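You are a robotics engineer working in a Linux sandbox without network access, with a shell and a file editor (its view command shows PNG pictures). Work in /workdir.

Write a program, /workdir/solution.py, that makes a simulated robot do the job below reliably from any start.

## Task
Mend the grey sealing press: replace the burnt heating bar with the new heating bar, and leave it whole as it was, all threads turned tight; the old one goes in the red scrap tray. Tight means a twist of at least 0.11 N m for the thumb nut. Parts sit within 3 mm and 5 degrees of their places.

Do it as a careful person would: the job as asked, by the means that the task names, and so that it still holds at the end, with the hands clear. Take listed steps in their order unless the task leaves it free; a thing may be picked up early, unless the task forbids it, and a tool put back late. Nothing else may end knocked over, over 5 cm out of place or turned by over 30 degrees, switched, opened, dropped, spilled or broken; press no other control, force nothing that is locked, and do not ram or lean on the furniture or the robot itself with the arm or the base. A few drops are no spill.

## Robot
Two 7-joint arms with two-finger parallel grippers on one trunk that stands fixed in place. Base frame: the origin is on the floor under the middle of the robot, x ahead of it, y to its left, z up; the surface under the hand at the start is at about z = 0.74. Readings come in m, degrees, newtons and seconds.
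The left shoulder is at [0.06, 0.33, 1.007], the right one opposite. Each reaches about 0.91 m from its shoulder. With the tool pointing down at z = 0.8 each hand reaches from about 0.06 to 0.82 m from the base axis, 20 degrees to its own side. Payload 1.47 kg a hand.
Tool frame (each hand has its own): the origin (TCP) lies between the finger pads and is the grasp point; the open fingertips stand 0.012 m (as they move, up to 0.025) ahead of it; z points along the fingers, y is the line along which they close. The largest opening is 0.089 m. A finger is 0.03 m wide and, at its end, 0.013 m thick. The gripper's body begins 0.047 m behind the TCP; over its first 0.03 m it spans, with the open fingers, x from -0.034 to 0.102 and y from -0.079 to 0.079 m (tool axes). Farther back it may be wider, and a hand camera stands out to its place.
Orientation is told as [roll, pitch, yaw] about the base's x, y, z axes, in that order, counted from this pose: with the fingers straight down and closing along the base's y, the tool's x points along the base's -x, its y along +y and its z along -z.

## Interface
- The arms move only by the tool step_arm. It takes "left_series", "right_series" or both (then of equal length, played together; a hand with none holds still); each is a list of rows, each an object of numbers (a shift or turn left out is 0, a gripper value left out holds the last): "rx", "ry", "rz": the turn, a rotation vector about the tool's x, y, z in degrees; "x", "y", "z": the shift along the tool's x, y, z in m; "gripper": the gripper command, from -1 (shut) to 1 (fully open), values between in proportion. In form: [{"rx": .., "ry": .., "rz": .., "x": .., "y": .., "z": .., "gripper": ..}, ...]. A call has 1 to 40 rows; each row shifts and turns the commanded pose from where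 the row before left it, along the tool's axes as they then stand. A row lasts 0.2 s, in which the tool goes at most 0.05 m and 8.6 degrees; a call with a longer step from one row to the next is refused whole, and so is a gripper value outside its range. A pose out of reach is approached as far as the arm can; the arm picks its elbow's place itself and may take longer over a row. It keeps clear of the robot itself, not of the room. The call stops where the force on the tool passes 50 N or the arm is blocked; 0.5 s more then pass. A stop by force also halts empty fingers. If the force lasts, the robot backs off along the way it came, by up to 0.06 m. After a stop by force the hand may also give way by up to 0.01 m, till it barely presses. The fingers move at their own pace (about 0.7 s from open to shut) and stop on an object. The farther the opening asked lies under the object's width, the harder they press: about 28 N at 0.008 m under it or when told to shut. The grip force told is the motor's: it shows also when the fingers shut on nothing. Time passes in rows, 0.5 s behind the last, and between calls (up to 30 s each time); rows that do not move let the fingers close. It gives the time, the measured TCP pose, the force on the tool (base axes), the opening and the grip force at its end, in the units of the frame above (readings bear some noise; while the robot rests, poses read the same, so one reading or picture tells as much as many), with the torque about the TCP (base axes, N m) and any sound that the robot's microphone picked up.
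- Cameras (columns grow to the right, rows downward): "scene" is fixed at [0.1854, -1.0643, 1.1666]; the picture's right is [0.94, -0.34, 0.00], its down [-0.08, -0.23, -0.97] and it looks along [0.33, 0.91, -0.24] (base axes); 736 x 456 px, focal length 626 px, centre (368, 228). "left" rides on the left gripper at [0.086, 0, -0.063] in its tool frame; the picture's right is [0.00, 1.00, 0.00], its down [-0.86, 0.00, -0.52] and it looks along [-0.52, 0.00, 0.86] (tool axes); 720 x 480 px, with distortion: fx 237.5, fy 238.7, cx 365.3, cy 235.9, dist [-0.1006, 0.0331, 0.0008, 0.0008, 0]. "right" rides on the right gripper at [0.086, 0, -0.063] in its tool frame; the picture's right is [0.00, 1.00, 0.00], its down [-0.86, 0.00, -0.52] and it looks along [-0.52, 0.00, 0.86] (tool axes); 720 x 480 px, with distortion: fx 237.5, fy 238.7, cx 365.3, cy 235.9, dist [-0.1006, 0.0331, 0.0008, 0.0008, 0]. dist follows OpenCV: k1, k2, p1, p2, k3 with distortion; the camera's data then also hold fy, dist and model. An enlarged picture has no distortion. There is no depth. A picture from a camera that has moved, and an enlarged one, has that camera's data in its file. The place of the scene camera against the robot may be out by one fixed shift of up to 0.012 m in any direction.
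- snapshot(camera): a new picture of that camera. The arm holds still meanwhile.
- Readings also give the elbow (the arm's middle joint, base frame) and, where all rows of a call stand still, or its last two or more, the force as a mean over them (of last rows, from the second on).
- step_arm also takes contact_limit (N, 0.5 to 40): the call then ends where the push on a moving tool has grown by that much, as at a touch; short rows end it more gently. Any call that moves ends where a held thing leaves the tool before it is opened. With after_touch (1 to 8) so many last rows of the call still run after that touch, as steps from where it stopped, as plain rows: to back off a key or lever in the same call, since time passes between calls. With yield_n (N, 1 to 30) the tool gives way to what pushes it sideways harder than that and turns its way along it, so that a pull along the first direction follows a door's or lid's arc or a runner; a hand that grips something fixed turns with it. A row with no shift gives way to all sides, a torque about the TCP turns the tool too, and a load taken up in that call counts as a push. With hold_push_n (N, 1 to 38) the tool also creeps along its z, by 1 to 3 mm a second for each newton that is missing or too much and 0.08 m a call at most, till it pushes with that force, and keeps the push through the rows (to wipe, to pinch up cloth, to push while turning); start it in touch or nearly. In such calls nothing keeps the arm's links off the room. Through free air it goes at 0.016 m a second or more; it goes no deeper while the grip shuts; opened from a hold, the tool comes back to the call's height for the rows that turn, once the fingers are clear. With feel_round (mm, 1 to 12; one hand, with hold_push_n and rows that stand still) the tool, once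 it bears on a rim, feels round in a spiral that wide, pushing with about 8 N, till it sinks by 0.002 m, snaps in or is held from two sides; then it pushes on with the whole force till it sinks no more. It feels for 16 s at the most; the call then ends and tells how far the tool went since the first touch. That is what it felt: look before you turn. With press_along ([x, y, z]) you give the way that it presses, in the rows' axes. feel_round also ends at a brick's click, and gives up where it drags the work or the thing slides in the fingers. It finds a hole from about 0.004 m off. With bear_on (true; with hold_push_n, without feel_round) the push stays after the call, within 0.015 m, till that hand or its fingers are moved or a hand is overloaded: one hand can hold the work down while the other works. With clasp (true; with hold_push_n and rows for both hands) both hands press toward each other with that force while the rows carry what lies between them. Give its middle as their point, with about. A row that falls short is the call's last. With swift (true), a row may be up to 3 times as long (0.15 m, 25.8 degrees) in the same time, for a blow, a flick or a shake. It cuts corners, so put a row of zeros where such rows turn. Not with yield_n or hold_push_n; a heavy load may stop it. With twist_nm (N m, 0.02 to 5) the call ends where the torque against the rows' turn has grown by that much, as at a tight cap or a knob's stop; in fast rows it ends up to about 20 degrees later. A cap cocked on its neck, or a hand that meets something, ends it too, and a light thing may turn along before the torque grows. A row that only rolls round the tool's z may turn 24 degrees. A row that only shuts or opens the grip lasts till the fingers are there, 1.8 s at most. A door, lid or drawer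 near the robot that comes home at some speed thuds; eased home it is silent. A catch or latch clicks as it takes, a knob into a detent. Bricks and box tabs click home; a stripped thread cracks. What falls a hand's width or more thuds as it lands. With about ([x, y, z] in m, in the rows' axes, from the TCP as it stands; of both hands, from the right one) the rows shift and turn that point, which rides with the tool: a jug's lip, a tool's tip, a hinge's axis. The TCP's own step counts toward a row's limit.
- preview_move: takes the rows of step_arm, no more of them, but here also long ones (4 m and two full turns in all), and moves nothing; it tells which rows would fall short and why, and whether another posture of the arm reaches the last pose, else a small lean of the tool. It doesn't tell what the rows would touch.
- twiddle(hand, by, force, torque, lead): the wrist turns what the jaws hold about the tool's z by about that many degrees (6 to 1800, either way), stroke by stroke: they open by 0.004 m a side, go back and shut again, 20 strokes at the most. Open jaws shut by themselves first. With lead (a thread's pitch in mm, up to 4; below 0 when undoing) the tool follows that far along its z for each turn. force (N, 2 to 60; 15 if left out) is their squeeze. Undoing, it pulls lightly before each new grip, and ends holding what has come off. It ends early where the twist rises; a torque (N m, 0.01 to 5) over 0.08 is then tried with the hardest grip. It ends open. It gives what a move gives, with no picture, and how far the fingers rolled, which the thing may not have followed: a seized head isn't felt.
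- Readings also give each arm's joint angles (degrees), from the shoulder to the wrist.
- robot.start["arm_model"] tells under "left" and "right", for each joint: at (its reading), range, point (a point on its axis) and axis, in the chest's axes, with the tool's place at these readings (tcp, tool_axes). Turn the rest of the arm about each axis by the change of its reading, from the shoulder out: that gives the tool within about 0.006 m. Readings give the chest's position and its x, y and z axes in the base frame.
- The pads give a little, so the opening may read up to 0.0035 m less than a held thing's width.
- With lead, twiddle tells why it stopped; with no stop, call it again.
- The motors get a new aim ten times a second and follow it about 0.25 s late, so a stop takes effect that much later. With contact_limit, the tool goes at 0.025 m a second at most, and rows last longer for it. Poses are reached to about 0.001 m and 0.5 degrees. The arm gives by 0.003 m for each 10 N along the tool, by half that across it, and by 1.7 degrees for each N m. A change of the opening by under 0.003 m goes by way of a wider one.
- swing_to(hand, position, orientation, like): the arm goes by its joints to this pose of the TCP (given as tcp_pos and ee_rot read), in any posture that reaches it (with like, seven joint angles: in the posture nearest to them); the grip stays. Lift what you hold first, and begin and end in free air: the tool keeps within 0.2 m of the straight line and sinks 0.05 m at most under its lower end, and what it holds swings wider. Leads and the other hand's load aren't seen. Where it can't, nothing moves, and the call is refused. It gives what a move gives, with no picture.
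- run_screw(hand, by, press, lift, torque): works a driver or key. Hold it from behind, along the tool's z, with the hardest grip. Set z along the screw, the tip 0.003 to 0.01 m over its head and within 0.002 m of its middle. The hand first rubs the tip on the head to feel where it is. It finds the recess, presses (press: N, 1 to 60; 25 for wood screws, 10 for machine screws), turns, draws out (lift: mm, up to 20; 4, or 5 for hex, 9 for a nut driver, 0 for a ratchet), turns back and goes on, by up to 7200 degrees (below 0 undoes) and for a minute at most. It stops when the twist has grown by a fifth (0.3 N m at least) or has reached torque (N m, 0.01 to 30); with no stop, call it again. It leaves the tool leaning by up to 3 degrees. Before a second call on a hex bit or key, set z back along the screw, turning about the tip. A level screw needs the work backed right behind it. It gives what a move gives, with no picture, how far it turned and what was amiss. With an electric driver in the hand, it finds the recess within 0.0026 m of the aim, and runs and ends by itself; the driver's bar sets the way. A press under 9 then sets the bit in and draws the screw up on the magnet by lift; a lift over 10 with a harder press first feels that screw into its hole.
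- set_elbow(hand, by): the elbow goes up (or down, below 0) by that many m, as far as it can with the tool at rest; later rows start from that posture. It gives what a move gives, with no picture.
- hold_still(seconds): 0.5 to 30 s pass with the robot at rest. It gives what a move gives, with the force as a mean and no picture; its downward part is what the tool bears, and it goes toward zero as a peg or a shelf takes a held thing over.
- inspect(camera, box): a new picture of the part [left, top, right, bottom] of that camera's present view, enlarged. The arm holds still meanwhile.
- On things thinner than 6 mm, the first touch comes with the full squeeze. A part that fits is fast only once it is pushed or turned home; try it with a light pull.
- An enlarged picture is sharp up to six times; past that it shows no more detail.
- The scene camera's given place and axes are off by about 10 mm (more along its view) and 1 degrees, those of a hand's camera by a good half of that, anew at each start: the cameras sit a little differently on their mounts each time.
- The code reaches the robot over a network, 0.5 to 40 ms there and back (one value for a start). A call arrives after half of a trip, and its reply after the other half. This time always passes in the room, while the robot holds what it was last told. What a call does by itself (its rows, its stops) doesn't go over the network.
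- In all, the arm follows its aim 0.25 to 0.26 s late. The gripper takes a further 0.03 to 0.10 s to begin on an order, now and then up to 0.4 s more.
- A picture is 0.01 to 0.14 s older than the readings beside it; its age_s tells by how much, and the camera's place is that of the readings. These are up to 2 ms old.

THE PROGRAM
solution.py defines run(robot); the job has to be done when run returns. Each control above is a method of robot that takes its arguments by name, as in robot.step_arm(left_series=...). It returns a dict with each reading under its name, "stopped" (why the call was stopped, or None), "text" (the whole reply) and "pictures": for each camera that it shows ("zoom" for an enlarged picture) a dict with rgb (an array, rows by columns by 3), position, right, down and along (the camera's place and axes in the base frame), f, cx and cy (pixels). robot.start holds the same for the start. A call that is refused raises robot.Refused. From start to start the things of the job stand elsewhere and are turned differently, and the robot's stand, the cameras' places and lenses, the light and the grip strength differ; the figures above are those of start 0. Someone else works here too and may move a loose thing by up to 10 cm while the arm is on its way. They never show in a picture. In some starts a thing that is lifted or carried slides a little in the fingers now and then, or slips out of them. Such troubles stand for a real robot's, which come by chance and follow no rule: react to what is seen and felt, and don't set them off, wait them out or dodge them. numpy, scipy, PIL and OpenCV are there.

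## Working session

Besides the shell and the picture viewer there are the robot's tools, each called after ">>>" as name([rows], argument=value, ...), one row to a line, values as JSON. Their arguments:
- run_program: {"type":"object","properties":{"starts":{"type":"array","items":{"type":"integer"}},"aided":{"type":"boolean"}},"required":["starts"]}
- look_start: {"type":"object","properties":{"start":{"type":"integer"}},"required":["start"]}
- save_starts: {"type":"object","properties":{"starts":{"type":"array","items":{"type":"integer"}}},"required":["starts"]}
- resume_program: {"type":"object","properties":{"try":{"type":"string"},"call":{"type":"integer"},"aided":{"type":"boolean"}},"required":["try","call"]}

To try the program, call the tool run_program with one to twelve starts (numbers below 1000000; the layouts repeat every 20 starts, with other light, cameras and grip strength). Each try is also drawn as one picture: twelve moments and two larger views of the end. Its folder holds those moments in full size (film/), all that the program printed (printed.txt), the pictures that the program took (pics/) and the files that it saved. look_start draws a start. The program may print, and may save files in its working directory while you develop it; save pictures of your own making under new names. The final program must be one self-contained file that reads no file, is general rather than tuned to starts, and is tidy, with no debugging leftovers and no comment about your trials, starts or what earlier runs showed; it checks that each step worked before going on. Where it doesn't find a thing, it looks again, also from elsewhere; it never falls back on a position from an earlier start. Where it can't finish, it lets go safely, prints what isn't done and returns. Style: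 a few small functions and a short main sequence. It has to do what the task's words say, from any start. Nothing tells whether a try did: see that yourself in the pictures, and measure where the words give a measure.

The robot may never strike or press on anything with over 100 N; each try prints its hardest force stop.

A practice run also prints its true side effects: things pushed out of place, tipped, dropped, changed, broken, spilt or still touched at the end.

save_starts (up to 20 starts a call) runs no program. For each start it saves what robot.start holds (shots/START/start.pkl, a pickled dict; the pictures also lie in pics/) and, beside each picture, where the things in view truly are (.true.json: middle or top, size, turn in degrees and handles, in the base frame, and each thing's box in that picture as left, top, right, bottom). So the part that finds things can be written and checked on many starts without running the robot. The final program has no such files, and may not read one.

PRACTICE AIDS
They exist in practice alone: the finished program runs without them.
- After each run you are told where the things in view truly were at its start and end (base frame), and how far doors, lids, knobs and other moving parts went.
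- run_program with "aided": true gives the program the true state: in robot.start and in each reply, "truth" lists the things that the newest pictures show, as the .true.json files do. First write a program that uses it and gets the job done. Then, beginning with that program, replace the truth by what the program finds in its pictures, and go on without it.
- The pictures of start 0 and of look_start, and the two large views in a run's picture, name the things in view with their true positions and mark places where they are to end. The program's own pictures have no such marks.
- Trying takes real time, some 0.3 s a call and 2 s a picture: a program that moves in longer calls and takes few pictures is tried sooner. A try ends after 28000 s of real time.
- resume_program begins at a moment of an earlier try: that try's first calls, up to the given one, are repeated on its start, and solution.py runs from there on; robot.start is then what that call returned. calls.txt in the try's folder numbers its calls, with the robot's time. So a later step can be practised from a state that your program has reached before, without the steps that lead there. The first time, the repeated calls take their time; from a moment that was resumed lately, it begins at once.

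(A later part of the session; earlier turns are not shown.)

```bash
cd /workdir; ls; wc -l src/*.py; cat mk.sh xmk.sh lg.sh; cat src/a_geom.py src/b_view.py
```

```text
dev
lg.sh
m.png
m_scene0.png
m_scene1.png
mk.sh
mont.py
pics
runs
shots
solution.py
src
src_018
src_023
start0
summ.py
xmk.sh
   73 src/a_geom.py
  233 src/b_view.py
  117 src/c_parts.py
  198 src/d_hand.py
  588 src/e_job.py
 1209 total
#!/bin/bash
cd /workdir; cat src/[a-z]_*.py > solution.py; [ "$1" = final ] || cat dev/hook.py >> solution.py; python -m pyflakes solution.py 2>/dev/null; python -m py_compile solution.py && wc -l solution.py; rm -rf __pycache__
#!/bin/bash
# xmk.sh dev/exp.py : src + hook + experiment (defines mend)
cd /workdir; cat src/[a-z]_*.py dev/hook.py "$@" > solution.py; python -m pyflakes solution.py 2>/dev/null | grep -v redefinition; python -m py_compile solution.py && wc -l solution.py; rm -rf __pycache__
#!/bin/bash
# lg.sh run from to
awk -v a=$2 -v b=$3 '{ if (match($0,/^  #[0-9]+/)) n=substr($0,4,RLENGTH-3)+0; if (n>=a && n<=b) print }' /workdir/runs/$1/log.txt | sed -e "s/contact_limit/cl/; s/stopped in row/row/; s/the force on the tool changed by as much as was asked.*/force/; s/  */ /g; s/\[ /[/g; s/ \]/]/g" | cut -c1-${4:-210}
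"""Replaces the burnt heating bar of the sealing press.

The press is a stack: body, heating bar on two pins, cloth cover on two studs, two thumb nuts, arm in its forks.
The parts are found with the hand cameras, which are calibrated on their own fingers, and are seated by touch.
"""
import itertools
from dataclasses import dataclass

import cv2
import numpy as np
from scipy.spatial.transform import Rotation

UP = np.array([0.0, 0.0, 1.0])
TABLE = 0.74
RANDOM = np.random.default_rng(0)


# ---------------------------------------------------------------- poses (4 x 4 matrices)

def pose(x=0.0, y=0.0, z=0.0, yaw=0.0):
    return rigid([x, y, z], Rotation.from_euler("z", yaw, degrees=True).as_matrix())


def rigid(position, axes):
    return np.vstack([np.column_stack([axes, position]), [0, 0, 0, 1]])


def nudge(step):
    """The pose for a shift and a rotation vector."""
    return rigid(step[:3], Rotation.from_rotvec(step[3:]).as_matrix())


def leaning(roll=0.0, pitch=0.0):
    return nudge(np.radians([0, 0, 0, roll, pitch, 0]))


def levelled(frame):
    return pose(*frame[:3, 3], yaw_of(frame))


def between(a, b):
    """The shift and rotation vector that lead from pose a to pose b, in a's axes."""
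    change = np.linalg.inv(a) @ b
    return np.r_[change[:3, 3], Rotation.from_matrix(change[:3, :3]).as_rotvec()]


def stages(start, end, pace, turn):
    """Poses on the straight way to an end, at most pace (m) and turn (degrees) apart."""
    way = between(start, end)
    count = int(max(np.linalg.norm(way[:3]) / pace, np.degrees(np.linalg.norm(way[3:])) / turn)) + 1
    return [start @ nudge(way * (i + 1) / count) for i in range(count)]


def carried(frame, points):
    return np.asarray(points) @ frame[:3, :3].T + frame[:3, 3]


def yaw_of(frame):
    return np.degrees(np.arctan2(frame[1, 0], frame[0, 0]))


def apart(a, b):
    """The level distance between two poses."""
    return np.linalg.norm(a[:2, 3] - b[:2, 3])


def unit(vectors):
    return vectors / np.linalg.norm(vectors, axis=-1, keepdims=True)


def lattice(xs, ys, zs):
    return np.array([(x, y, z) for x in xs for y in ys for z in zs], float)



# ---------------------------------------------------------------- pictures

SHADES = {  # each is low on the bare bench and near 1 on its material
    "brass": lambda r, g, b: (g - b) / np.clip(g, 0.3, 0.8) / 0.6,
    "cloth": lambda r, g, b: np.minimum((r - b) / (r + 0.1), 2 * (g - b) / (g + 0.1)) / 0.36,
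    "red": lambda r, g, b: (r - 1.3 * g) / (r + 0.1) / 0.35,
    "black": lambda r, g, b: (0.66 - np.maximum(r, g)) / 0.4,
    "pale": lambda r, g, b: (g - 0.8) / 0.6,
    "dim": lambda r, g, b: (1.1 - r) / 0.6,
    "green": lambda r, g, b: (g - r) / (g + 0.1) / 0.04,
}


def bench_colour(rgb):
    pixels = rgb.reshape(-1, 3).astype(float)
    grey = (pixels.max(axis=1) < 1.25 * pixels.min(axis=1)) & (pixels.min(axis=1) > 0.6 * np.median(pixels))
    return np.median(pixels[grey], axis=0)


class View:
    """An undistorted picture, white-balanced on the bench, and its camera's pose."""

    def __init__(self, picture, camera, tint):
        self.rgb = (picture["rgb"] / tint).astype(np.float32)
        self.camera, self.eye = camera, camera[:3, 3]
        self.focal = picture["f"]
        self.centre = np.array([picture["cx"], picture["cy"]]) - 0.5
        self.clear = np.ones(self.rgb.shape[:2], np.float32)

    def pixels(self, points):
        local = carried(np.linalg.inv(self.camera), points)
        return (self.centre + self.focal * local[..., :2] / np.maximum(local[..., 2:], 0.005)).astype(np.float32)

    def hide(self, points):
        cv2.fillConvexPoly(self.clear, cv2.convexHull(self.pixels(points).astype(np.int32)), 0)

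    def colours(self, points):
        """The colours at a 2-D array of points, and which of these are in sight."""
        at = self.pixels(points)
        return cv2.remap(self.rgb, at, None, cv2.INTER_LINEAR), cv2.remap(self.clear, at, None, cv2.INTER_LINEAR) > 0.99

    def shade(self, name, points):
        rgb, seen = self.colours(points)
        return np.clip(SHADES[name](*np.moveaxis(rgb, -1, 0)), 0, 1), seen


def mean_shade(shade, views, points):
    """A shade at a 2-D array of points, as the mean of the views that see each."""
    values, seen = zip(*(view.shade(shade, points) for view in views))
    return np.sum(np.multiply(values, seen), axis=0) / np.maximum(np.sum(seen, axis=0, dtype=np.float32), 1)


# ---------------------------------------------------------------- fits to close pictures

@dataclass
class Outline:
    """Points on an edge, run anticlockwise round a shade."""
    shade: str
    points: np.ndarray
    tangents: np.ndarray
    wall: float = 0.0  # the height of the side below the edge
    rounding: float = 0.0  # the radius by which the surface stands off from the points


def lines(shade, segments, **options):
    segments = np.array(segments, float)
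    points = np.concatenate([np.linspace(start, end, 24) for start, end in segments])
    return Outline(shade, points, np.repeat(unit(segments[:, 1] - segments[:, 0]), 24, axis=0), **options)


def sides(shade, back, front, y, z, **options):
    return lines(shade, [[(back, -y, z), (front, -y, z)], [(front, y, z), (back, y, z)]], **options)


def ends(shade, back, front, y, z, **options):
    return lines(shade, [[(back, y, z), (back, -y, z)], [(front, -y, z), (front, y, z)]], **options)


def ring(x, radius, z, count):
    angles = np.linspace(0, 2 * np.pi, count, endpoint=False)
    return np.column_stack([x + radius * np.cos(angles), radius * np.sin(angles), np.full(count, z)])


def circle(shade, x, radius, z, **options):
    return Outline(shade, ring(x, radius, z, 32), np.cross(UP, ring(0, 1, 0, 32)), **options)


def edges(outline, frame, view, reach):
    """Look across the outline for its edge: the points in sight, the ways across, the offsets, the contrasts."""
    points, tangents = carried(frame, outline.points), outline.tangents @ frame[:3, :3].T
    facing = np.sum(np.cross(tangents, frame[:3, 2]) * (view.eye - points), axis=1) > 0
    points = points - np.outer(facing * outline.wall, frame[:3, 2])
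    across = unit(np.cross(points - view.eye, tangents))
    points = points + outline.rounding * across
    offsets = np.linspace(-1.5 * reach, 1.5 * reach, 61)
    profile, seen = view.shade(outline.shade, points[:, None] + offsets[:, None] * across[:, None])
    fall = cv2.filter2D(profile, -1, np.array([[1, 2, 2, 1, 0, -1, -2, -2, -1]]) / 6)[:, 10:-10]
    near = fall >= 0.7 * fall.max(axis=1, keepdims=True)
    near &= np.abs(np.arange(41) - fall.argmax(axis=1)[:, None]) < 8
    offset = np.sum(near * fall * offsets[10:-10], axis=1) / np.maximum(np.sum(near * fall, axis=1), 1e-6)
    seen = seen[:, 10:-10].all(axis=1)
    return points[seen], across[seen], offset[seen], fall.max(axis=1)[seen]


def agreement(outlines, frame, views):
    """The share of its points in sight that lie on an edge, for the worst of the outlines."""
    shares = []
    for outline in outlines:
        _, _, offset, contrast = map(np.concatenate, zip(*(edges(outline, frame, view, 0.002) for view in views)))
        shares.append(np.sum((np.abs(offset) < 0.0009) & (contrast > 0.08)) / max(len(offset), 16))
    return min(shares)


def fit(outlines, views, start, freedom, reach):
    """Shift and turn a frame, by about its freedom (m, degrees), till its outlines lie on edges within reach."""
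    stiffness = 0.0003 / np.maximum(np.r_[freedom[:3], np.radians(freedom[3:])], 1e-7)
    frame = start
    for reach in np.r_[reach, np.geomspace(reach, 0.001, 6), 0.001]:
        found = [edges(outline, frame, view, reach) for view in views for outline in outlines]
        points, across, offset, contrast = map(np.concatenate, zip(*found))
        slopes = np.hstack([across @ frame[:3, :3], np.cross(points - frame[:3, 3], across) @ frame[:3, :3]])
        step = np.zeros(6)
        for scale in (1.0, 0.5, 0.25, 0.15, 0.15):
            miss = offset - slopes @ step
            weight = np.clip(contrast / 0.2, 0, 1) / (1 + (miss / (scale * reach)) ** 2)
            step = np.linalg.solve(slopes.T * weight @ slopes + np.diag(stiffness ** 2),
                                   slopes.T * weight @ offset - stiffness ** 2 * between(start, frame))
        frame = frame @ nudge(step)
    return frame


def roughness(views, frame, half_side):
    """How much the brightness varies from millimetre to millimetre over a square, in the calmest view."""
    span = np.arange(-half_side, half_side, 0.001)
    points = carried(frame, lattice(span, span, [0])).reshape(len(span), -1, 3)
    return min(np.hypot(*np.gradient(np.log(view.colours(points)[0][..., 0] + 0.02))).mean() for view in views)


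def likeness(marks, views, positions, axes):
    """How well the views show all of the marks, for each of many frames."""
    contrasts = []
    for shade, on, off in marks:
        points = positions[:, None] + np.vstack([on, off]) @ axes.transpose(0, 2, 1)
        values = mean_shade(shade, views, points)
        contrasts.append(values[:, :len(on)].mean(axis=1) - values[:, len(on):].mean(axis=1))
    return np.prod(np.maximum(contrasts, 0.01), axis=0) ** (1 / len(marks))


def home_in(marks, views, guess, overhang):
    """The likeliest frame for marks that may slope, found by drawing ever closer samples: its score and the frame."""
    mean = np.r_[guess[:3, 3], np.radians(yaw_of(guess)), 0]
    spread = np.diag(np.r_[[0.005 + 0.1 * overhang] * 3, 0.013 / (overhang + 0.013), 0.2] ** 2)
    for count in (6000, 3000, *[600] * 12):
        samples = RANDOM.multivariate_normal(mean, spread, count)
        samples[:, 4] = np.clip(samples[:, 4], -0.7, 0.7)
        samples[:, 2] = np.maximum(samples[:, 2], TABLE + overhang * np.abs(np.sin(samples[:, 4])))
        scores = likeness(marks, views, samples[:, :3], Rotation.from_euler("ZY", samples[:, 3:]).as_matrix())
        best = np.argsort(scores)[-40:]
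        mean, spread = samples[best].mean(axis=0), 1.5 * np.cov(samples[best].T)
    return scores[best].mean(), rigid(mean[:3], Rotation.from_euler("ZY", mean[3:]).as_matrix())


# ---------------------------------------------------------------- charts of the bench, from wide pictures

CELL = 0.002
GRID = np.stack(np.meshgrid(np.arange(0.24, 0.78, CELL), np.arange(-0.56, 0.44, CELL), [0.0], indexing="ij"), -1)[:, :, 0]


def distances(point):
    return np.linalg.norm(GRID[..., :2] - point[:2], axis=-1)


def cells_of(points):
    return np.round((points - GRID[0, 0])[..., :2] / CELL).astype(np.int32)


def read_off(chart, points):
    rows, columns = np.clip(cells_of(points), 0, np.array(chart.shape) - 1).T
    return chart[rows, columns]


def covered(points):
    """A chart of what lies within the hull of some points."""
    return cv2.fillConvexPoly(np.zeros(GRID.shape[:2], np.uint8), cv2.convexHull(cells_of(points)[:, ::-1].copy()), 1) > 0


def widened(chart, margin):
    return cv2.dilate(chart.astype(np.float32), np.ones([2 * round(margin / CELL) + 1] * 2))


def shifted(chart, offsets):
    """For each offset, the chart as read that far from each of its cells."""
    cells = np.round(offsets[:, :2] / CELL).astype(int)
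    margin, (rows, columns) = np.abs(cells).max(), chart.shape
    padded = np.pad(chart, margin)
    return [padded[i:i + rows, j:j + columns] for i, j in cells + margin]


def best_frame(scores, z):
    """The highest score of (yaw, chart of scores) pairs, and its frame."""
    score, cell, yaw = max((chart.max(), chart.argmax(), yaw) for yaw, chart in scores)
    return score, pose(*GRID.reshape(-1, 3)[cell, :2], z, yaw)


def search(marks, period, views, z, bias, contrast=1.0):
    """Where something that lies at a height shows all of its marks best: the score and the frame."""
    charts = [mean_shade(shade, views, GRID + UP * (z + on[0, 2])) for shade, on, _ in marks]

    def score(turn):
        return np.min([sum(shifted(chart, carried(turn, on))) / len(on) - sum(shifted(chart, carried(turn, off))) / len(off)
                       for chart, (_, on, off) in zip(charts, marks)], axis=0)

    return best_frame(((yaw, score(pose(yaw=yaw)) / contrast + bias) for yaw in range(0, period, 3 if period > 90 else period)), z)


def bare_table(views):
    """Charts of where the grey bench lies bare, and the wooden table beside it."""
    bench, wood = np.zeros((2, *GRID.shape[:2]), bool)
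    for view in views:
        rgb, seen = view.colours(GRID + UP * TABLE)
        r, g, b = np.moveaxis(cv2.GaussianBlur(rgb, (0, 0), 1) + 0.01, -1, 0)
        smooth = np.hypot(*np.gradient(np.log(g))) < 0.02
        bench |= wide_patches(seen & smooth & (np.abs(r / b - 1) < 0.12) & (g > 0.7))
        wood |= wide_patches(seen & (np.abs(r / g - 1.25) < 0.22) & (np.abs(b / g - 0.65) < 0.18) & (g > 0.55))
    return bench, wood


def wide_patches(chart):
    opened = cv2.morphologyEx(chart.astype(np.uint8), cv2.MORPH_OPEN, np.ones((7, 7)))
    _, labels, stats, _ = cv2.connectedComponentsWithStats(opened, connectivity=4)
    return (labels > 0) & (stats[labels, cv2.CC_STAT_AREA] * CELL ** 2 > 0.015)
```

```bash
cd /workdir; cat src/c_parts.py src/d_hand.py
```

```text
# ---------------------------------------------------------------- the parts

@dataclass(eq=False)
class Lie:
    """How a part looks when it has fallen on its side or back, in a frame under its middle."""
    roll: int  # from upright
    width: float
    contrast: float  # the likeness to expect of its marks
    marks: list


@dataclass(eq=False)
class Shape:
    """A part's looks and measures, in a frame at the middle of its underside whose x runs along it."""
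    outlines: list  # edges to fit in close pictures
    marks: list  # a shade, points that have it and points that don't: to find the part in wide pictures
    sights: list  # x and radius of what the close pictures take in
    extent: tuple  # back, front, half width, height
    period: int  # it looks the same after a turn by so many degrees
    width: float = 0.0  # between the fingers
    grip: float = 0.03  # the TCP's height when it is grasped
    play: float = 0.0  # on its seat
    lies: tuple = ()

    def spine(self):
        back, front, half_width, _ = self.extent
        return lattice(np.linspace(back + half_width, front - half_width, 21), [0], [0])

    def turns(self):
        return [pose(yaw=yaw) for yaw in range(0, 360, self.period)]


@dataclass(eq=False)
class Part:
    name: str
    shape: Shape
    levels: tuple  # the heights at which it may stand
    frame: np.ndarray = None  # where it was last seen
    lie: Lie = None  # how it lay then, if not upright
    parking: np.ndarray = None  # where it is laid down meanwhile

    def opening(self):
        return self.lie.width + 0.014 if self.lie else self.shape.width + 0.02


def corners(extent):
    back, front, half_width, height = extent
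    return lattice((back, front), (-half_width, half_width), (0, height))


def spot(x, radius, margin, z):
    return "brass", ring(x, radius, z, 6), ring(x, radius + margin, z, 10)


def strip(shade, back, front, y, z):
    xs = np.linspace(back + 0.005, front - 0.005, 7)
    beside = lattice(xs, (-y - 0.008, y + 0.008), [z]), lattice((back - 0.008, front + 0.008), np.linspace(-y, y, 5), [z])
    return shade, lattice(xs, (0.005 - y, y - 0.005), [z]), np.vstack(beside)


def band(shade, back, front, y, z, middle=0.0):
    """Like a strip, but with its points close to the edges."""
    xs, ys = np.linspace(back + 0.003, front - 0.003, 7), middle + y * np.array([-0.6, 0.6])
    beside = lattice(xs, (middle - y - 0.004, middle + y + 0.004), [z]), lattice((back - 0.005, front + 0.005), ys, [z])
    return shade, lattice(xs, ys, [z]), np.vstack(beside)


def joined(mark, on, off):
    return mark[0], np.vstack([mark[1], on]), np.vstack([mark[2], off])


BODY = 0.792  # the top of the press's body, whose frame lies there, with x toward the forks
PIN, STUD, FORK = 0.082, 0.116, 0.17  # along the press
NUT_TIGHT, NUT_LOOSE, ARM_SEAT = 0.003, 0.008, 0.012  # above the body
HANDLE, KNURL = dict(wall=0.008, rounding=0.0087), dict(wall=0.0102, rounding=0.0007)
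TABS = (-0.122, -0.108, 0.108, 0.122)

ARM_LIES = (Lie(180, 0.036, 0.7, [band("black", -0.148, -0.11, 0.018, 0.015), band("red", -0.095, 0.095, 0.0095, 0.042)]),
            *(Lie(90 * side, 0.042, 0.6, [band("black", -0.148, -0.057, 0.014, 0.028, -side * 0.01),
                                     band("green", -0.05, 0.185, 0.012, 0.03, -side * 0.005)]) for side in (-1, 1)))
COVER_LIES = (Lie(180, 0.025, 0.95, [band("cloth", -0.096, 0.096, 0.009, 0.007)]),
              Lie(90, 0.012, 0.5, [joined(band("pale", -0.098, 0.098, 0.006, 0.025),
                                     lattice(TABS, [0.0048], [0.024]), lattice(TABS, [-0.0048], [0.024]))]))
NUT_LIES = (Lie(180, 0.023, 0.8, [("brass", ring(0, 0.01, 0.006, 16), ring(0, 0.0155, 0.006, 16))]),
            Lie(90, 0.023, 0.8, [("brass", np.vstack([lattice((-0.004, 0, 0.004), (-0.0098, 0.0098), [0.011]),
                                                 lattice([0.0095], (-0.006, 0, 0.006), [0.011])]),
                             np.vstack([lattice((-0.0095, 0.0155), (-0.007, 0, 0.007), [0.011]),
                                        lattice([0], (-0.015, 0.015), [0.011]), lattice([0.0105], (-0.011, 0.011), [0.011])]))]))

ARM = Shape([sides("black", -0.135, -0.07, 0.01, 0.0371, **HANDLE), ends("black", -0.141, -0.064, 0.009, 0.0371, **HANDLE)],
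            [strip("black", -0.147, -0.057, 0.018, 0.04),
             ("green", lattice(np.linspace(-0.03, 0.12, 8), (-0.006, 0.006), [0.033]), ring(-0.2, 0.02, 0.033, 8))],
            [(-0.1, 0.055)], (-0.15, 0.185, 0.019, 0.045), 360, width=0.031, grip=0.034, lies=ARM_LIES)
COVER = Shape([sides("cloth", -0.093, 0.093, 0.0115, 0.0117), ends("cloth", -0.0978, 0.0978, 0.009, 0.0117)],
              [strip("cloth", -0.098, 0.098, 0.012, 0.012)], [(-0.085, 0.035), (0.085, 0.035)],
              (-0.129, 0.129, 0.013, 0.012), 180, width=0.0253, grip=0.0275, play=0.0015, lies=COVER_LIES)
NEW_BAR, OLD_BAR = (
    Shape([circle("brass", x, 0.005, 0.0094) for x in (-PIN, PIN)],
          [("brass", ring(x, 0.003, 0.009, 6), lattice(np.linspace(0.6 * x, 0.88 * x, 4), [0], [0.009])) for x in (-PIN, PIN)]
          + [strip(shade, -0.07, 0.07, 0.008, 0.009)], [(-PIN, 0.02), (PIN, 0.02)],
          (-0.092, 0.092, 0.007, 0.009), 180, width=0.0139, grip=0.027, play=0.001,
          lies=(Lie(90, 0.014, 0.6, [band(shade, -0.092, 0.092, 0.006, 0.011)]),))
    for shade in ("pale", "dim"))
NUT = Shape([circle("brass", 0, 0.0106, 0.0148, **KNURL)], [spot(0, 0.006, 0.016, 0.012)],
            [(0, 0.025)], (-0.012, 0.012, 0.012, 0.016), 10, width=0.0225, grip=0.0315, lies=NUT_LIES)
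TRAY = Shape([sides("red", -0.105, 0.105, 0.0424, 0.021, wall=0.016), ends("red", -0.1224, 0.1224, 0.028, 0.021, wall=0.016)],
             [strip("red", -0.125, 0.125, 0.046, 0.015)], [(-0.085, 0.07), (0.085, 0.07)], (-0.123, 0.123, 0.043, 0.022), 180)
PINS = Shape([circle("brass", x, 0.002, 0.006, wall=0.006) for x in (-PIN, PIN)],
             [spot(x, 0.001, 0.007, 0.003) for x in (-PIN, PIN)], NEW_BAR.sights, NEW_BAR.extent, 180)
NUTS = Shape([circle("brass", x, 0.0106, NUT_TIGHT + 0.0148, **KNURL) for x in (-STUD, STUD)],
             [spot(x, 0.006, 0.016, NUT_TIGHT + 0.012) for x in (-STUD, STUD)],
             [(-STUD, 0.025), (STUD, 0.025)], COVER.extent, 180)
PRESS_BLOCKS = ((-0.148, 0.187, 0.041, 0), (-0.135, -0.095, 0.049, -0.015), (0.157, 0.187, 0.028, 0.047),  # body, knob, forks
                (-0.119, -0.113, 0.003, 0.012), (0.113, 0.119, 0.003, 0.012))  # studs
CARD, TRAY_FLOOR = (-0.06, 0.06, 0.025, 0.012), (-0.118, 0.118, 0.038, 0.004)


# ---------------------------------------------------------------- the hands

class Trouble(Exception):
    """A step did not work."""


OPEN = 0.089
TIP = 0.0265  # the fingertips' reach past the TCP, when they are nearly shut
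REACH = 0.705  # from the shoulder, level, at the height of travel
TRAVEL = 0.90  # the TCP's height at which the fingers clear everything on the bench
HOME_JOINTS = [-22, -31, 0, 130, 0, 81, -142]
TOOL_AXES = np.array([-1, 1, -1, -1, 1, -1])  # a hand's frame here has z up and x the way its camera looks
MOUNT = rigid([-0.086, 0, 0.063], Rotation.from_matrix([[0, 0.8559, 0.5172], [1, 0, 0], [0, 0.5172, -0.8559]]).as_matrix())
WIDE_BOX, FINGER_BOXES = (120, 0, 600, 320), ((20, 260, 350, 480), (380, 260, 710, 480))
FINGER_EDGES = np.array([  # the silhouette of one open finger, as its camera sees it
    [(-16.41, 51.11, 2.45), (-15.96, 51.36, -9.05)], [(-8.83, 57.82, 26.06), (-8.15, 58.2, 8.06)],
    [(-15.63, 51.18, -10.12), (-15.57, 46.99, -10.18)], [(-10.99, 44.56, -10.9), (10.99, 44.32, -10.43)],
    [(13.86, 44.34, -6.0), (13.85, 44.33, 22.0)], [(-8.9, 70.98, 41.74), (-9.04, 64.12, 35.11)]]) / 1000
FINGERS = [lines("black", FINGER_EDGES), lines("black", FINGER_EDGES[:, ::-1] * [1, -1, 1])]


def gripper_underside(opening):
    """Points on the fingertips, the knuckles, the gripper's body and the wrist, in the hand's frame."""
    pads, square = opening / 2 * np.array([-1, 1]), np.linspace(-0.06, 0.06, 7)
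    return np.vstack([lattice(np.linspace(-0.013, 0.013, 4), np.r_[pads, pads + (-0.008, 0.008)], [-TIP]),
                      lattice((-0.012, 0, 0.012), pads + (-0.023, 0.023), [0.02]),
                      lattice(np.linspace(-0.102, 0.034, 8), square, [0.047]), lattice(square, square, (0.12, 0.2))])


class Hand:
    def __init__(self, robot, side):
        self.robot, self.side, self.sign = robot, side, 1 if side == "left" else -1
        self.shoulder = np.array([0.06, 0.33 * self.sign])
        self.lens = robot.start["pictures"][side]
        self.mount, self.tint = MOUNT, None
        self.part, self.held, self.thickness = None, None, None  # what it holds, its frame in the hand's, the opening
        self.read(robot.start)
        self.aim = self.pose

    def read(self, reply):
        position, angles, self.force, self.width, self.joints = (
            np.array(reply[f"{self.side}_{name}"])
            for name in ("tcp_pos", "ee_rot", "contact_force", "gripper_width", "joint angles"))
        self.pose = rigid(position, Rotation.from_euler("xyz", angles, degrees=True).as_matrix())

    def play(self, steps, **options):
        """Play steps (shift and rotation vector each); returns why they were stopped, if they were."""
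        rows = [dict(zip(("x", "y", "z", "rx", "ry", "rz"), (np.r_[s[:3], np.degrees(s[3:])] * TOOL_AXES).tolist()))
                for s in steps]
        reply = self.robot.step_arm(**{f"{self.side}_series": rows}, **options)
        self.read(reply)
        for step in steps:
            self.aim = self.aim @ nudge(step)
        if reply["stopped"] or "hold_push_n" in options:
            self.aim = self.pose
        if self.part and abs(self.width - self.thickness) > 0.003:
            lost, self.part = self.part, None
            lost.frame = self.pose @ self.held
            raise Trouble(f"the {lost.name} slipped out of the {self.side} hand")
        return reply["stopped"]

    def grip(self, width):
        self.read(self.robot.step_arm(**{f"{self.side}_series": [{"gripper": 2 * width / OPEN - 1}]}))

    def grips(self, part):
        return abs(self.width - part.shape.width) < 0.004

    def take(self, part, frame):
        """Shut the fingers on a part that has a frame."""
        if self.width > part.shape.width + 0.002 or part.lie:
            self.grip(0)
        if self.width < 0.005 or not (part.lie or self.grips(part)):
            raise Trouble(f"the fingers missed the {part.name}")
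        self.part, self.thickness = part, self.width
        self.held = np.linalg.inv(rigid(self.pose[:3, 3], self.aim[:3, :3])) @ frame
        self.held[1, 3] = 0

    def rest(self):
        self.read(self.robot.hold_still(seconds=0.5))

    def slide(self, *targets, pace=0.04, roll=8.0, **options):
        """Go straight from pose to pose, by pace (m) or roll (degrees) a row; returns why it was stopped, if it was."""
        path = [self.aim]
        for target in targets:
            way = between(path[-1], target)
            turn = roll if np.abs(way[:5]).max() < 1e-6 else min(roll, 8.0)
            path += stages(path[-1], target, pace, turn)
        steps = [between(a, b) for a, b in zip(path, path[1:])]
        for first in range(0, len(steps), 40):
            if stopped := self.play(steps[first:first + 40], **options):
                return stopped
        return None

    def go(self, *targets, **options):
        stopped = self.slide(*targets, **options)
        if stopped or np.linalg.norm(between(self.pose, targets[-1])[:3]) > 0.008:
            self.aim = self.pose
            raise Trouble(f"the {self.side} hand fell short: {stopped or 'out of reach'}")

    def settle(self, target, within=0.0005):
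        """Go to a pose nearby, and take out what the joints' friction leaves."""
        for _ in range(6):
            self.go(target, pace=0.01)
            miss = between(self.pose, target)
            if max(np.abs(miss[:3]).max(), 0.1 * abs(miss[5])) < within:
                break
            self.aim = self.aim @ nudge(0.5 * between(self.aim, self.pose))

    def wind(self, frame):
        """A yaw, counted the way in which this wrist can turn far."""
        return (self.sign * yaw_of(frame) + 30) % 360 - 30

    def reach(self, frame):
        """From the shoulder to the wrist."""
        return np.linalg.norm(carried(frame, 0.2 * UP)[:2] - self.shoulder)

    def nearest(self, frame):
        """A pose, drawn toward the shoulder as far as it is out of reach."""
        return pose(*unit(self.shoulder - frame[:2, 3]) * max(0, self.reach(frame) - REACH)) @ frame

    def strain(self, frame):
        reach = self.reach(frame)
        return max(reach, 0.7 - reach) + (reach > REACH + 0.03) + abs(self.wind(frame) - 80) / 4000

    def rise(self):
        if self.aim[2, 3] < TRAVEL - 0.005:
            self.go(pose(z=TRAVEL - self.aim[2, 3]) @ self.aim, pace=0.02)

    def route(self, target):
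        """Poses that lead to a target and make wide turns well short of what stands behind the press."""
        turn_from, turn_to = (np.array([min(end[0, 3], 0.5), *end[1:3, 3], self.wind(end)]) for end in (self.aim, target))
        turn = abs(turn_to[3] - turn_from[3])
        stations = np.linspace(turn_from, turn_to, 2 + int(turn / 150)) if turn > 30 else []
        return [pose(x, y, z, self.sign * wind) for x, y, z, wind in stations] + [target]

    def travel(self, target):
        """Rise and cross over to above a pose."""
        self.rise()
        target = pose(z=max(0, TRAVEL - target[2, 3])) @ target
        if np.linalg.norm(between(self.aim, target)) > 0.005:
            self.go(*self.route(target))
            self.aim = self.aim @ nudge(0.3 * between(self.aim, self.pose))

    def withdraw(self):
        """Go aside, and there bring back an elbow that has wandered."""
        home = pose(0.36, 0.45 * self.sign, 1.06, 60 * self.sign)
        self.travel(home)
        if abs(self.joints[2]) > 20:
            self.read(self.robot.swing_to(hand=self.side, position=home[:3, 3].tolist(),
                                          orientation=[0, 0, yaw_of(home)], like=HOME_JOINTS))
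            self.aim = self.pose

    def picture(self, box):
        picture = self.robot.inspect(camera=self.side, box=[int(side) for side in box])["pictures"]["zoom"]
        axes = Rotation.from_matrix(np.column_stack([picture[name] for name in ("right", "down", "along")]))
        self.pose = rigid(self.pose[:3, 3], axes.as_matrix() @ MOUNT[:3, :3].T)
        return picture

    def calibrate(self, station):
        """Find how the camera sits on the hand from its open fingers, seen against two backgrounds."""
        pictures = [self.picture(box) for box in FINGER_BOXES]
        self.travel(station)
        self.rest()
        self.tint = bench_colour(self.picture(WIDE_BOX)["rgb"])
        views = [View(picture, MOUNT, self.tint) for picture in pictures + [self.picture(box) for box in FINGER_BOXES]]
        fingers = pose()
        for reach in (0.012, 0.002):
            fingers = fit(FINGERS, views, fingers, [0.01] * 3 + [2] * 3, reach)
        if agreement(FINGERS, fingers, views) < 0.7:
            raise Trouble(f"the {self.side} camera does not make out its fingers")
        self.mount = np.linalg.inv(fingers) @ MOUNT

    def view(self, box):
        """An enlarged picture of a box of the camera's view, with what the gripper hides marked."""
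        view = View(self.picture(box), self.pose @ self.mount, self.tint)
        pad, tip = self.width / 2, 0.027 - 22 * (self.width / 2) ** 2.36
        blocks = [lattice((-0.034, 0.1), (-0.06, 0.06), (0.047, 0.06))]
        for side in (-1, 1):
            blocks.append(lattice((-0.016, 0.016), (side * pad, side * (pad + 0.011)), (-tip, 0.047)))
            blocks.append(lattice((-0.016, 0.016), (side * (pad + 0.005), side * (pad + 0.03)), (0.037 - tip, 0.047)))
        for block in blocks:
            view.hide(carried(self.pose, block))
        return view

    def close_views(self, shape, frame, sights):
        """Enlarged views of places along a part."""
        self.rest()
        views = []
        for along, radius in sights:
            x, y, depth = carried(np.linalg.inv(self.pose @ self.mount) @ frame, [along, 0, shape.extent[3]])
            spread = (x * x + y * y) / depth ** 2
            scale = self.lens["f"] * (1 + self.lens["dist"][0] * spread + self.lens["dist"][1] * spread ** 2) / depth
            half = np.clip(scale * radius * np.sqrt(1 + spread), 40, 240) * np.array([1.5, 1])
            middle = np.clip([self.lens["cx"] + scale * x, self.lens["cy"] + scale * y], half, [720, 480] - half)
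            views.append(self.view([*(middle - half), *(middle + half)]))
        return views
```

```bash
cd /workdir; sed -n 1,300p src/e_job.py
```

```text
# ---------------------------------------------------------------- the bench, and the room on it

STATIONS = ((0.52, 0.2, 1.08, 0), (0.62, 0.17, 1.08, -90), (0.47, 0.12, 1.02, 0), (0.58, 0.26, 1.04, 0))  # of the left hand


class Bench:
    """The two hands, and what is known of the things before them."""

    def __init__(self, robot):
        self.robot = robot
        self.hands = [Hand(robot, side) for side in ("left", "right")]
        self.press = Part("press", NUTS, (BODY,))
        self.arm = Part("press arm", ARM, (BODY + ARM_SEAT, TABLE))
        self.nuts = [Part("thumb nut", NUT, (TABLE, BODY + NUT_LOOSE, BODY + NUT_TIGHT)) for _ in range(2)]
        self.cover = Part("cloth cover", COVER, (TABLE, BODY))
        self.new_bar = Part("new heating bar", NEW_BAR, (TABLE + CARD[3], TABLE, BODY))
        self.old_bar = Part("burnt heating bar", OLD_BAR, (TABLE + TRAY_FLOOR[3], TABLE, BODY))
        self.parts = [self.arm, *self.nuts, self.cover, self.new_bar, self.old_bar]
        self.tray = Part("scrap tray", TRAY, (TABLE,))
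        self.views = {}
        self.grey = self.wood = self.bay = self.ground = None  # charts of the table

    def station(self, hand, number):
        x, y, z, yaw = STATIONS[number]
        return pose(x, y * hand.sign, z, yaw * hand.sign)

    def survey(self, number):
        """Wide views from both hands, kept until they are found to be out of date."""
        if number not in self.views:
            for hand in sorted(self.hands, key=lambda hand: hand.pose[2, 3]):
                hand.travel(self.station(hand, number))
                hand.rest()
            self.views[number] = [hand.view(WIDE_BOX) for hand in self.hands]
        return self.views[number]

    def make_way(self, hand):
        for other in self.hands:
            if other is not hand or abs(hand.joints[2]) > 45:
                other.withdraw()

    def chart_table(self):
        """Chart the bare table and the press's own bay, which ends at a yellow line; anything else may be tall."""
        views = self.survey(0)
        self.grey, self.wood = bare_table(views)
        yellow = np.median(mean_shade("brass", views, GRID + UP * TABLE), axis=0) * (GRID[0, :, 1] > 0)
        self.bay = GRID[..., 1] < GRID[0, yellow.argmax(), 1]
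        flat = covered(np.vstack([GRID[self.grey & self.bay], carried(self.press.frame, corners(PRESS_BLOCKS[0]))]))
        flat = cv2.morphologyEx(np.uint8(flat | self.grey | self.wood), cv2.MORPH_CLOSE, np.ones((15, 15))) > 0
        self.ground = np.where(flat | ~np.maximum.accumulate(flat), TABLE, TABLE + 0.1)
        self.ground[covered(carried(self.new_bar.frame, corners(CARD)))] = TABLE + CARD[3]

    def relief(self, without):
        """A chart of how high everything but one part stands."""
        chart = self.ground.copy()
        for extent in (TRAY.extent, TRAY_FLOOR):
            chart[covered(carried(self.tray.frame, corners(extent)))] = TABLE + extent[3]
        blocks = [(self.press.frame, extent) for extent in PRESS_BLOCKS]
        blocks += [(part.frame, part.shape.extent) for part in self.parts if part is not without]
        for frame, extent in blocks:
            chart = np.maximum(chart, covered(carried(frame, corners(extent))) * (frame[2, 3] + extent[3]))
        return chart


def crowding(relief, frame, points):
    """How many of a frame's points lie inside something."""
    points = carried(frame, points)
    return np.sum(read_off(relief, points) > points[:, 2] + 0.004)


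def parking_place(bench, part, start, hands, reserved=()):
    """The nearest frame on bare table, in reach of the hands, where a part and the fingers round it have room."""
    free = (bench.grey | bench.wood) if part is bench.arm else widened(bench.grey, 0.006) > 0
    free = free & (bench.relief(part) == TABLE)
    for other in reserved:
        free &= ~covered(carried(other.parking, corners(other.shape.extent)))
    room = cv2.distanceTransform(np.pad(np.uint8(free), 1), cv2.DIST_L2, 5)[1:-1, 1:-1] * CELL - part.shape.extent[2]
    allowed = (widened(~bench.bay, 0.09) == 0) & (distances(carried(bench.press.frame, [FORK, 0, 0])) > 0.13)
    allowed &= np.all([distances(hand.shoulder) < REACH - 0.02 for hand in hands], axis=0)
    cost = distances(start[:, 3]) + 8 * np.maximum(GRID[..., 0] - 0.62, 0)

    def score(turn):
        spine = carried(turn @ pose(yaw=yaw_of(start)), part.shape.spine())
        spare = np.minimum(np.min(shifted(room, spine), axis=0), room - 0.024)
        return np.where(allowed & (spare > 0), 15 * np.minimum(spare, 0.025) - cost, -np.inf)

    return best_frame(((yaw_of(start) + yaw, score(pose(yaw=yaw)) - abs(yaw) / 2000) for yaw in range(-110, 111, 5)), TABLE)


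def choose_parking(bench, part, choices, reserved=()):
    """The best parking place for any of several choices of hands."""
    value, frame = max((parking_place(bench, part, part.frame, hands, reserved) for hands in choices), key=lambda pair: pair[0])
    if value == -np.inf:
        raise Trouble(f"there is no room to lay the {part.name} down")
    return frame


# ---------------------------------------------------------------- finding things

LOOSE, FLAT, IN_FINGERS = (0.01, 0.01, 0.003, 1, 1, 5), (0.01, 0.01, 0, 0, 0, 5), (0.001, 0.0005, 0.006, 0.3, 0.3, 0.5)
FALLEN_LEVELS = (TABLE, TABLE + 0.012, TABLE + 0.03, BODY, BODY + 0.012)


def odds(bench, part, z, barred):
    """A chart that favours places near a part's last one, and rules out those where it can't be."""
    chart = -sum(distances(frame[:, 3]) < 0.015 for frame in barred if abs(frame[2, 3] - z) < 0.02)
    if part.frame is None:
        return chart
    if part in bench.parts:
        chart = chart - (-widened(-bench.relief(part), CELL) > z + 0.008)
    if z >= BODY and part is not bench.press:
        chart = chart - (distances(bench.press.frame[:, 3]) > 0.18)
    return chart - 0.4 * distances(part.frame[:, 3])


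def candidates(bench, part, views, fallen, barred):
    """For each way in which a part may stand or lie, its best score and place in wide views."""
    for lie in part.shape.lies if fallen else [None]:
        for z in FALLEN_LEVELS if fallen else part.levels:
            marks, contrast = (lie.marks, lie.contrast) if lie else (part.shape.marks, 1)
            yield *search(marks, part.shape.period, views, z, odds(bench, part, z, barred), contrast), lie


def sightings(bench, part):
    """Where and how the wide views show something like a part, the likeliest first, from one station after another."""
    for number in range(len(STATIONS)):
        for fallen in (False, True) if part.shape.lies and part.frame is not None else (False,):
            barred = []
            for _ in range(2):
                score, frame, lie = max(candidates(bench, part, bench.survey(number), fallen, barred), key=lambda c: c[0])
                if score < 0.15:
                    break
                if part.frame is not None:
                    frame = min((frame @ turn for turn in part.shape.turns()), key=lambda f: abs(between(part.frame, f)[5]))
                yield frame, lie
                barred.append(frame)
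    raise Trouble(f"the {part.name} is not to be found")


def grasp_for(hands, shape, *frames):
    """The hand that gets at a part most easily at all of these frames, and its upright pose for the first of them."""
    def grasps(hand, frame):
        return sorted((levelled(frame) @ turn @ pose(z=shape.grip) for turn in shape.turns()), key=hand.strain)

    hand = min(hands, key=lambda hand: max(hand.strain(grasps(hand, frame)[0]) for frame in frames))
    return hand, grasps(hand, frames[0])[0]


def viewpoints(hand, shape, frame, height):
    """Poses for looking along a part: from the nearer side, from above and from the farther side."""
    grasp = grasp_for([hand], shape, frame)[1]
    above = hand.nearest(pose(*grasp[:2, 3], height, yaw_of(grasp)) @ pose(shape.sights[0][0] + 0.056))
    near, far = sorted((above @ pose(y=side * 0.06) for side in (-1, 1)), key=hand.reach)
    return near, above, hand.nearest(far)


def look(bench, hand, shape, frame, sights, places):
    bench.make_way(hand)
    views = []
    for viewpoint in places:
        hand.travel(viewpoint)
        views += hand.close_views(shape, frame, sights)
    return views


def inspect(bench, hand, part, guess):
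    """The exact frame of a part that stands upright near a guess, or None."""
    shape = part.shape
    views = look(bench, hand, shape, guess, shape.sights, viewpoints(hand, shape, guess, TRAVEL)[:2])
    frame = fit(shape.outlines, views, guess, FLAT if part is bench.press else LOOSE, 0.005)
    level = pose(*frame[:2, 3], min(part.levels, key=lambda z: abs(z - frame[2, 3])), yaw_of(frame))
    if misfit(shape, frame, level) < 0.002:
        frame = fit(shape.outlines, views, level, FLAT, 0.002)
    plain_top = shape is not NUT or roughness(views, frame @ pose(z=shape.extent[3]), 0.007) < 0.05
    return frame if plain_top and agreement(shape.outlines, frame, views) > 0.6 else None


def peer(bench, hand, part, guess):
    """The frame and the lie of a part that lies anyhow near a guess; the lie is None where it isn't there."""
    shape = part.shape
    views = look(bench, hand, shape, guess, [(0, shape.extent[1] + 0.03)], viewpoints(hand, shape, guess, TRAVEL + 0.03))
    relief = -widened(-bench.relief(part), CELL)
    best = 0.55, guess, None
    for lie, yaw in itertools.product(shape.lies, (0, 180)):
        score, frame = home_in(lie.marks, views, guess @ pose(yaw=yaw), -shape.spine()[0, 0])
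        if score / lie.contrast > best[0] and crowding(relief, frame, shape.spine() + 0.004 * UP) < 0.6 * len(shape.spine()):
            best = score / lie.contrast, frame if shape is not NUT else levelled(frame), lie
    return best[1:]


def locate(bench, part, hands, *goals):
    """Find a part where it was last seen, or else anywhere; returns the hand that found it."""
    bench.views.clear()
    for guess, lie in itertools.chain([(part.frame, part.lie)], sightings(bench, part)):
        hand = grasp_for(hands, part.shape, guess, *goals)[0]
        if hand.reach(guess) > REACH:
            hand = grasp_for(bench.hands, part.shape, guess)[0]
        if lie:
            guess, lie = peer(bench, hand, part, guess)
            if not lie:
                continue
        frame = inspect(bench, hand, part, guess)
        if frame is not None:
            if part is not bench.press or misfit(part.shape, frame, part.frame) > part.shape.play:
                part.frame, part.lie = frame, None
            return hand
        if lie:
            part.frame, part.lie = guess, lie
            return hand


def misfit(shape, frame, goal):
    """How far the ends of a part are from where they should be."""
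    ends = shape.spine()[[0, -1]]
    return min(np.linalg.norm(carried(frame @ turn, ends) - carried(goal, ends), axis=1).max() for turn in shape.turns())


# ---------------------------------------------------------------- picking up and putting down

def reach_down(hand, grasp, opening):
    hand.travel(grasp)
    hand.grip(opening)
    hand.go(pose(z=0.025) @ grasp, pace=0.01, contact_limit=10)
    hand.settle(pose(z=0.025) @ grasp, 0.001)
    if hand.slide(grasp, pace=0.004, contact_limit=6):
        if hand.pose[2, 3] > grasp[2, 3] + 0.005:
            raise Trouble("the fingers met something on their way down")
        hand.go(pose(z=0.002) @ hand.aim)


def lift(hand):
    hand.go(pose(z=0.02) @ hand.aim, pace=0.003, contact_limit=14)


def let_go(hand):
    hand.part = None
    if hand.width < OPEN - 0.005:
        hand.grip(min(OPEN, max(hand.width + 0.012, 0.025)))
    hand.rise()
    hand.grip(OPEN)


def pick(bench, hand, part, grasp):
    """Take a part from where it was just seen, and lift it off its seat."""
    bench.make_way(hand)
    if part.shape is NUT and not part.lie and any(apart(part.frame, bench.press.frame @ pose(x)) < 0.005 for x in (-STUD, STUD)):
        unscrew(hand, part)
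        hand.take(part, hand.aim @ pose(z=BODY + NUT_LOOSE - NUT_GRIP))
    else:
        reach_down(hand, grasp, part.opening())
        hand.take(part, part.frame)
    lift(hand)


def carry(bench, hand, target):
    """Take the held part to above a pose of the hand, no higher than it needs to clear what lies on the way."""
    path = [hand.aim]
    for station in hand.route(target):
        path += stages(path[-1], station, 0.02, 7)
    shape, relief = hand.part.shape, widened(bench.relief(hand.part), 0.026)
    lowest = np.vstack([carried(hand.held, shape.spine() - 0.12 * shape.extent[1] * UP), gripper_underside(0)])
    rises = [np.max(read_off(relief, points) - points[:, 2]) + 0.014 for points in (carried(at, lowest) for at in path)]
    heights = np.pad([at[2, 3] + rise for at, rise in zip(path, rises)], 1, "edge")
    heights = np.max([heights[:-2], heights[1:-1], heights[2:]], axis=0)
    hand.go(*(pose(z=z - at[2, 3]) @ at for at, z in zip(path, heights)), pace=0.025)


def put(bench, hand, goal, seated=False):
    """Lower the held part to a frame, by sight and then by touch, and let go of it there."""
    part, shape, relief = hand.part, hand.part.shape, widened(bench.relief(hand.part), 0.01)

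    def trouble(frame):
        at = frame @ np.linalg.inv(hand.held)
        return (hand.strain(at) + abs(hand.wind(at) - hand.wind(hand.aim)) / 3000
                + 0.02 * crowding(relief, at, gripper_underside(hand.width)))

    goal = min((goal @ turn for turn in shape.turns()), key=trouble)
    clear = pose(z=0.035 if shape is ARM else 0.02)
    carry(bench, hand, goal @ np.linalg.inv(hand.held))
    hand.go(clear @ goal @ np.linalg.inv(hand.held), pace=0.01, contact_limit=6)
    if seated:
        views = hand.close_views(shape, hand.pose @ hand.held, shape.sights)
        frame = fit(shape.outlines, views, hand.pose @ hand.held, IN_FINGERS, 0.005)
        if agreement(shape.outlines, frame, views) > 0.2:
            hand.held = np.linalg.inv(hand.pose) @ frame
        hand.settle(clear @ goal @ np.linalg.inv(hand.held))
    target = goal @ np.linalg.inv(hand.held)
    touched = hand.slide(pose(z=-0.012) @ target, pace=0.002, contact_limit=4)
    if seated and shape is not ARM and hand.pose[2, 3] > target[2, 3] + 0.002:
        hand.play([np.zeros(6)] * 3, hold_push_n=4, feel_round=4)
    if seated and (not touched or hand.pose[2, 3] > target[2, 3] + (0.008 if shape is ARM else 0.003)):
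        raise Trouble(f"the {part.name} does not go down into its place")
    part.frame = goal
    let_go(hand)


# ---------------------------------------------------------------- the thumb nuts

STROKE, STROKE_RISE = 130, 0.00029  # degrees, and what the thread gives for them
```

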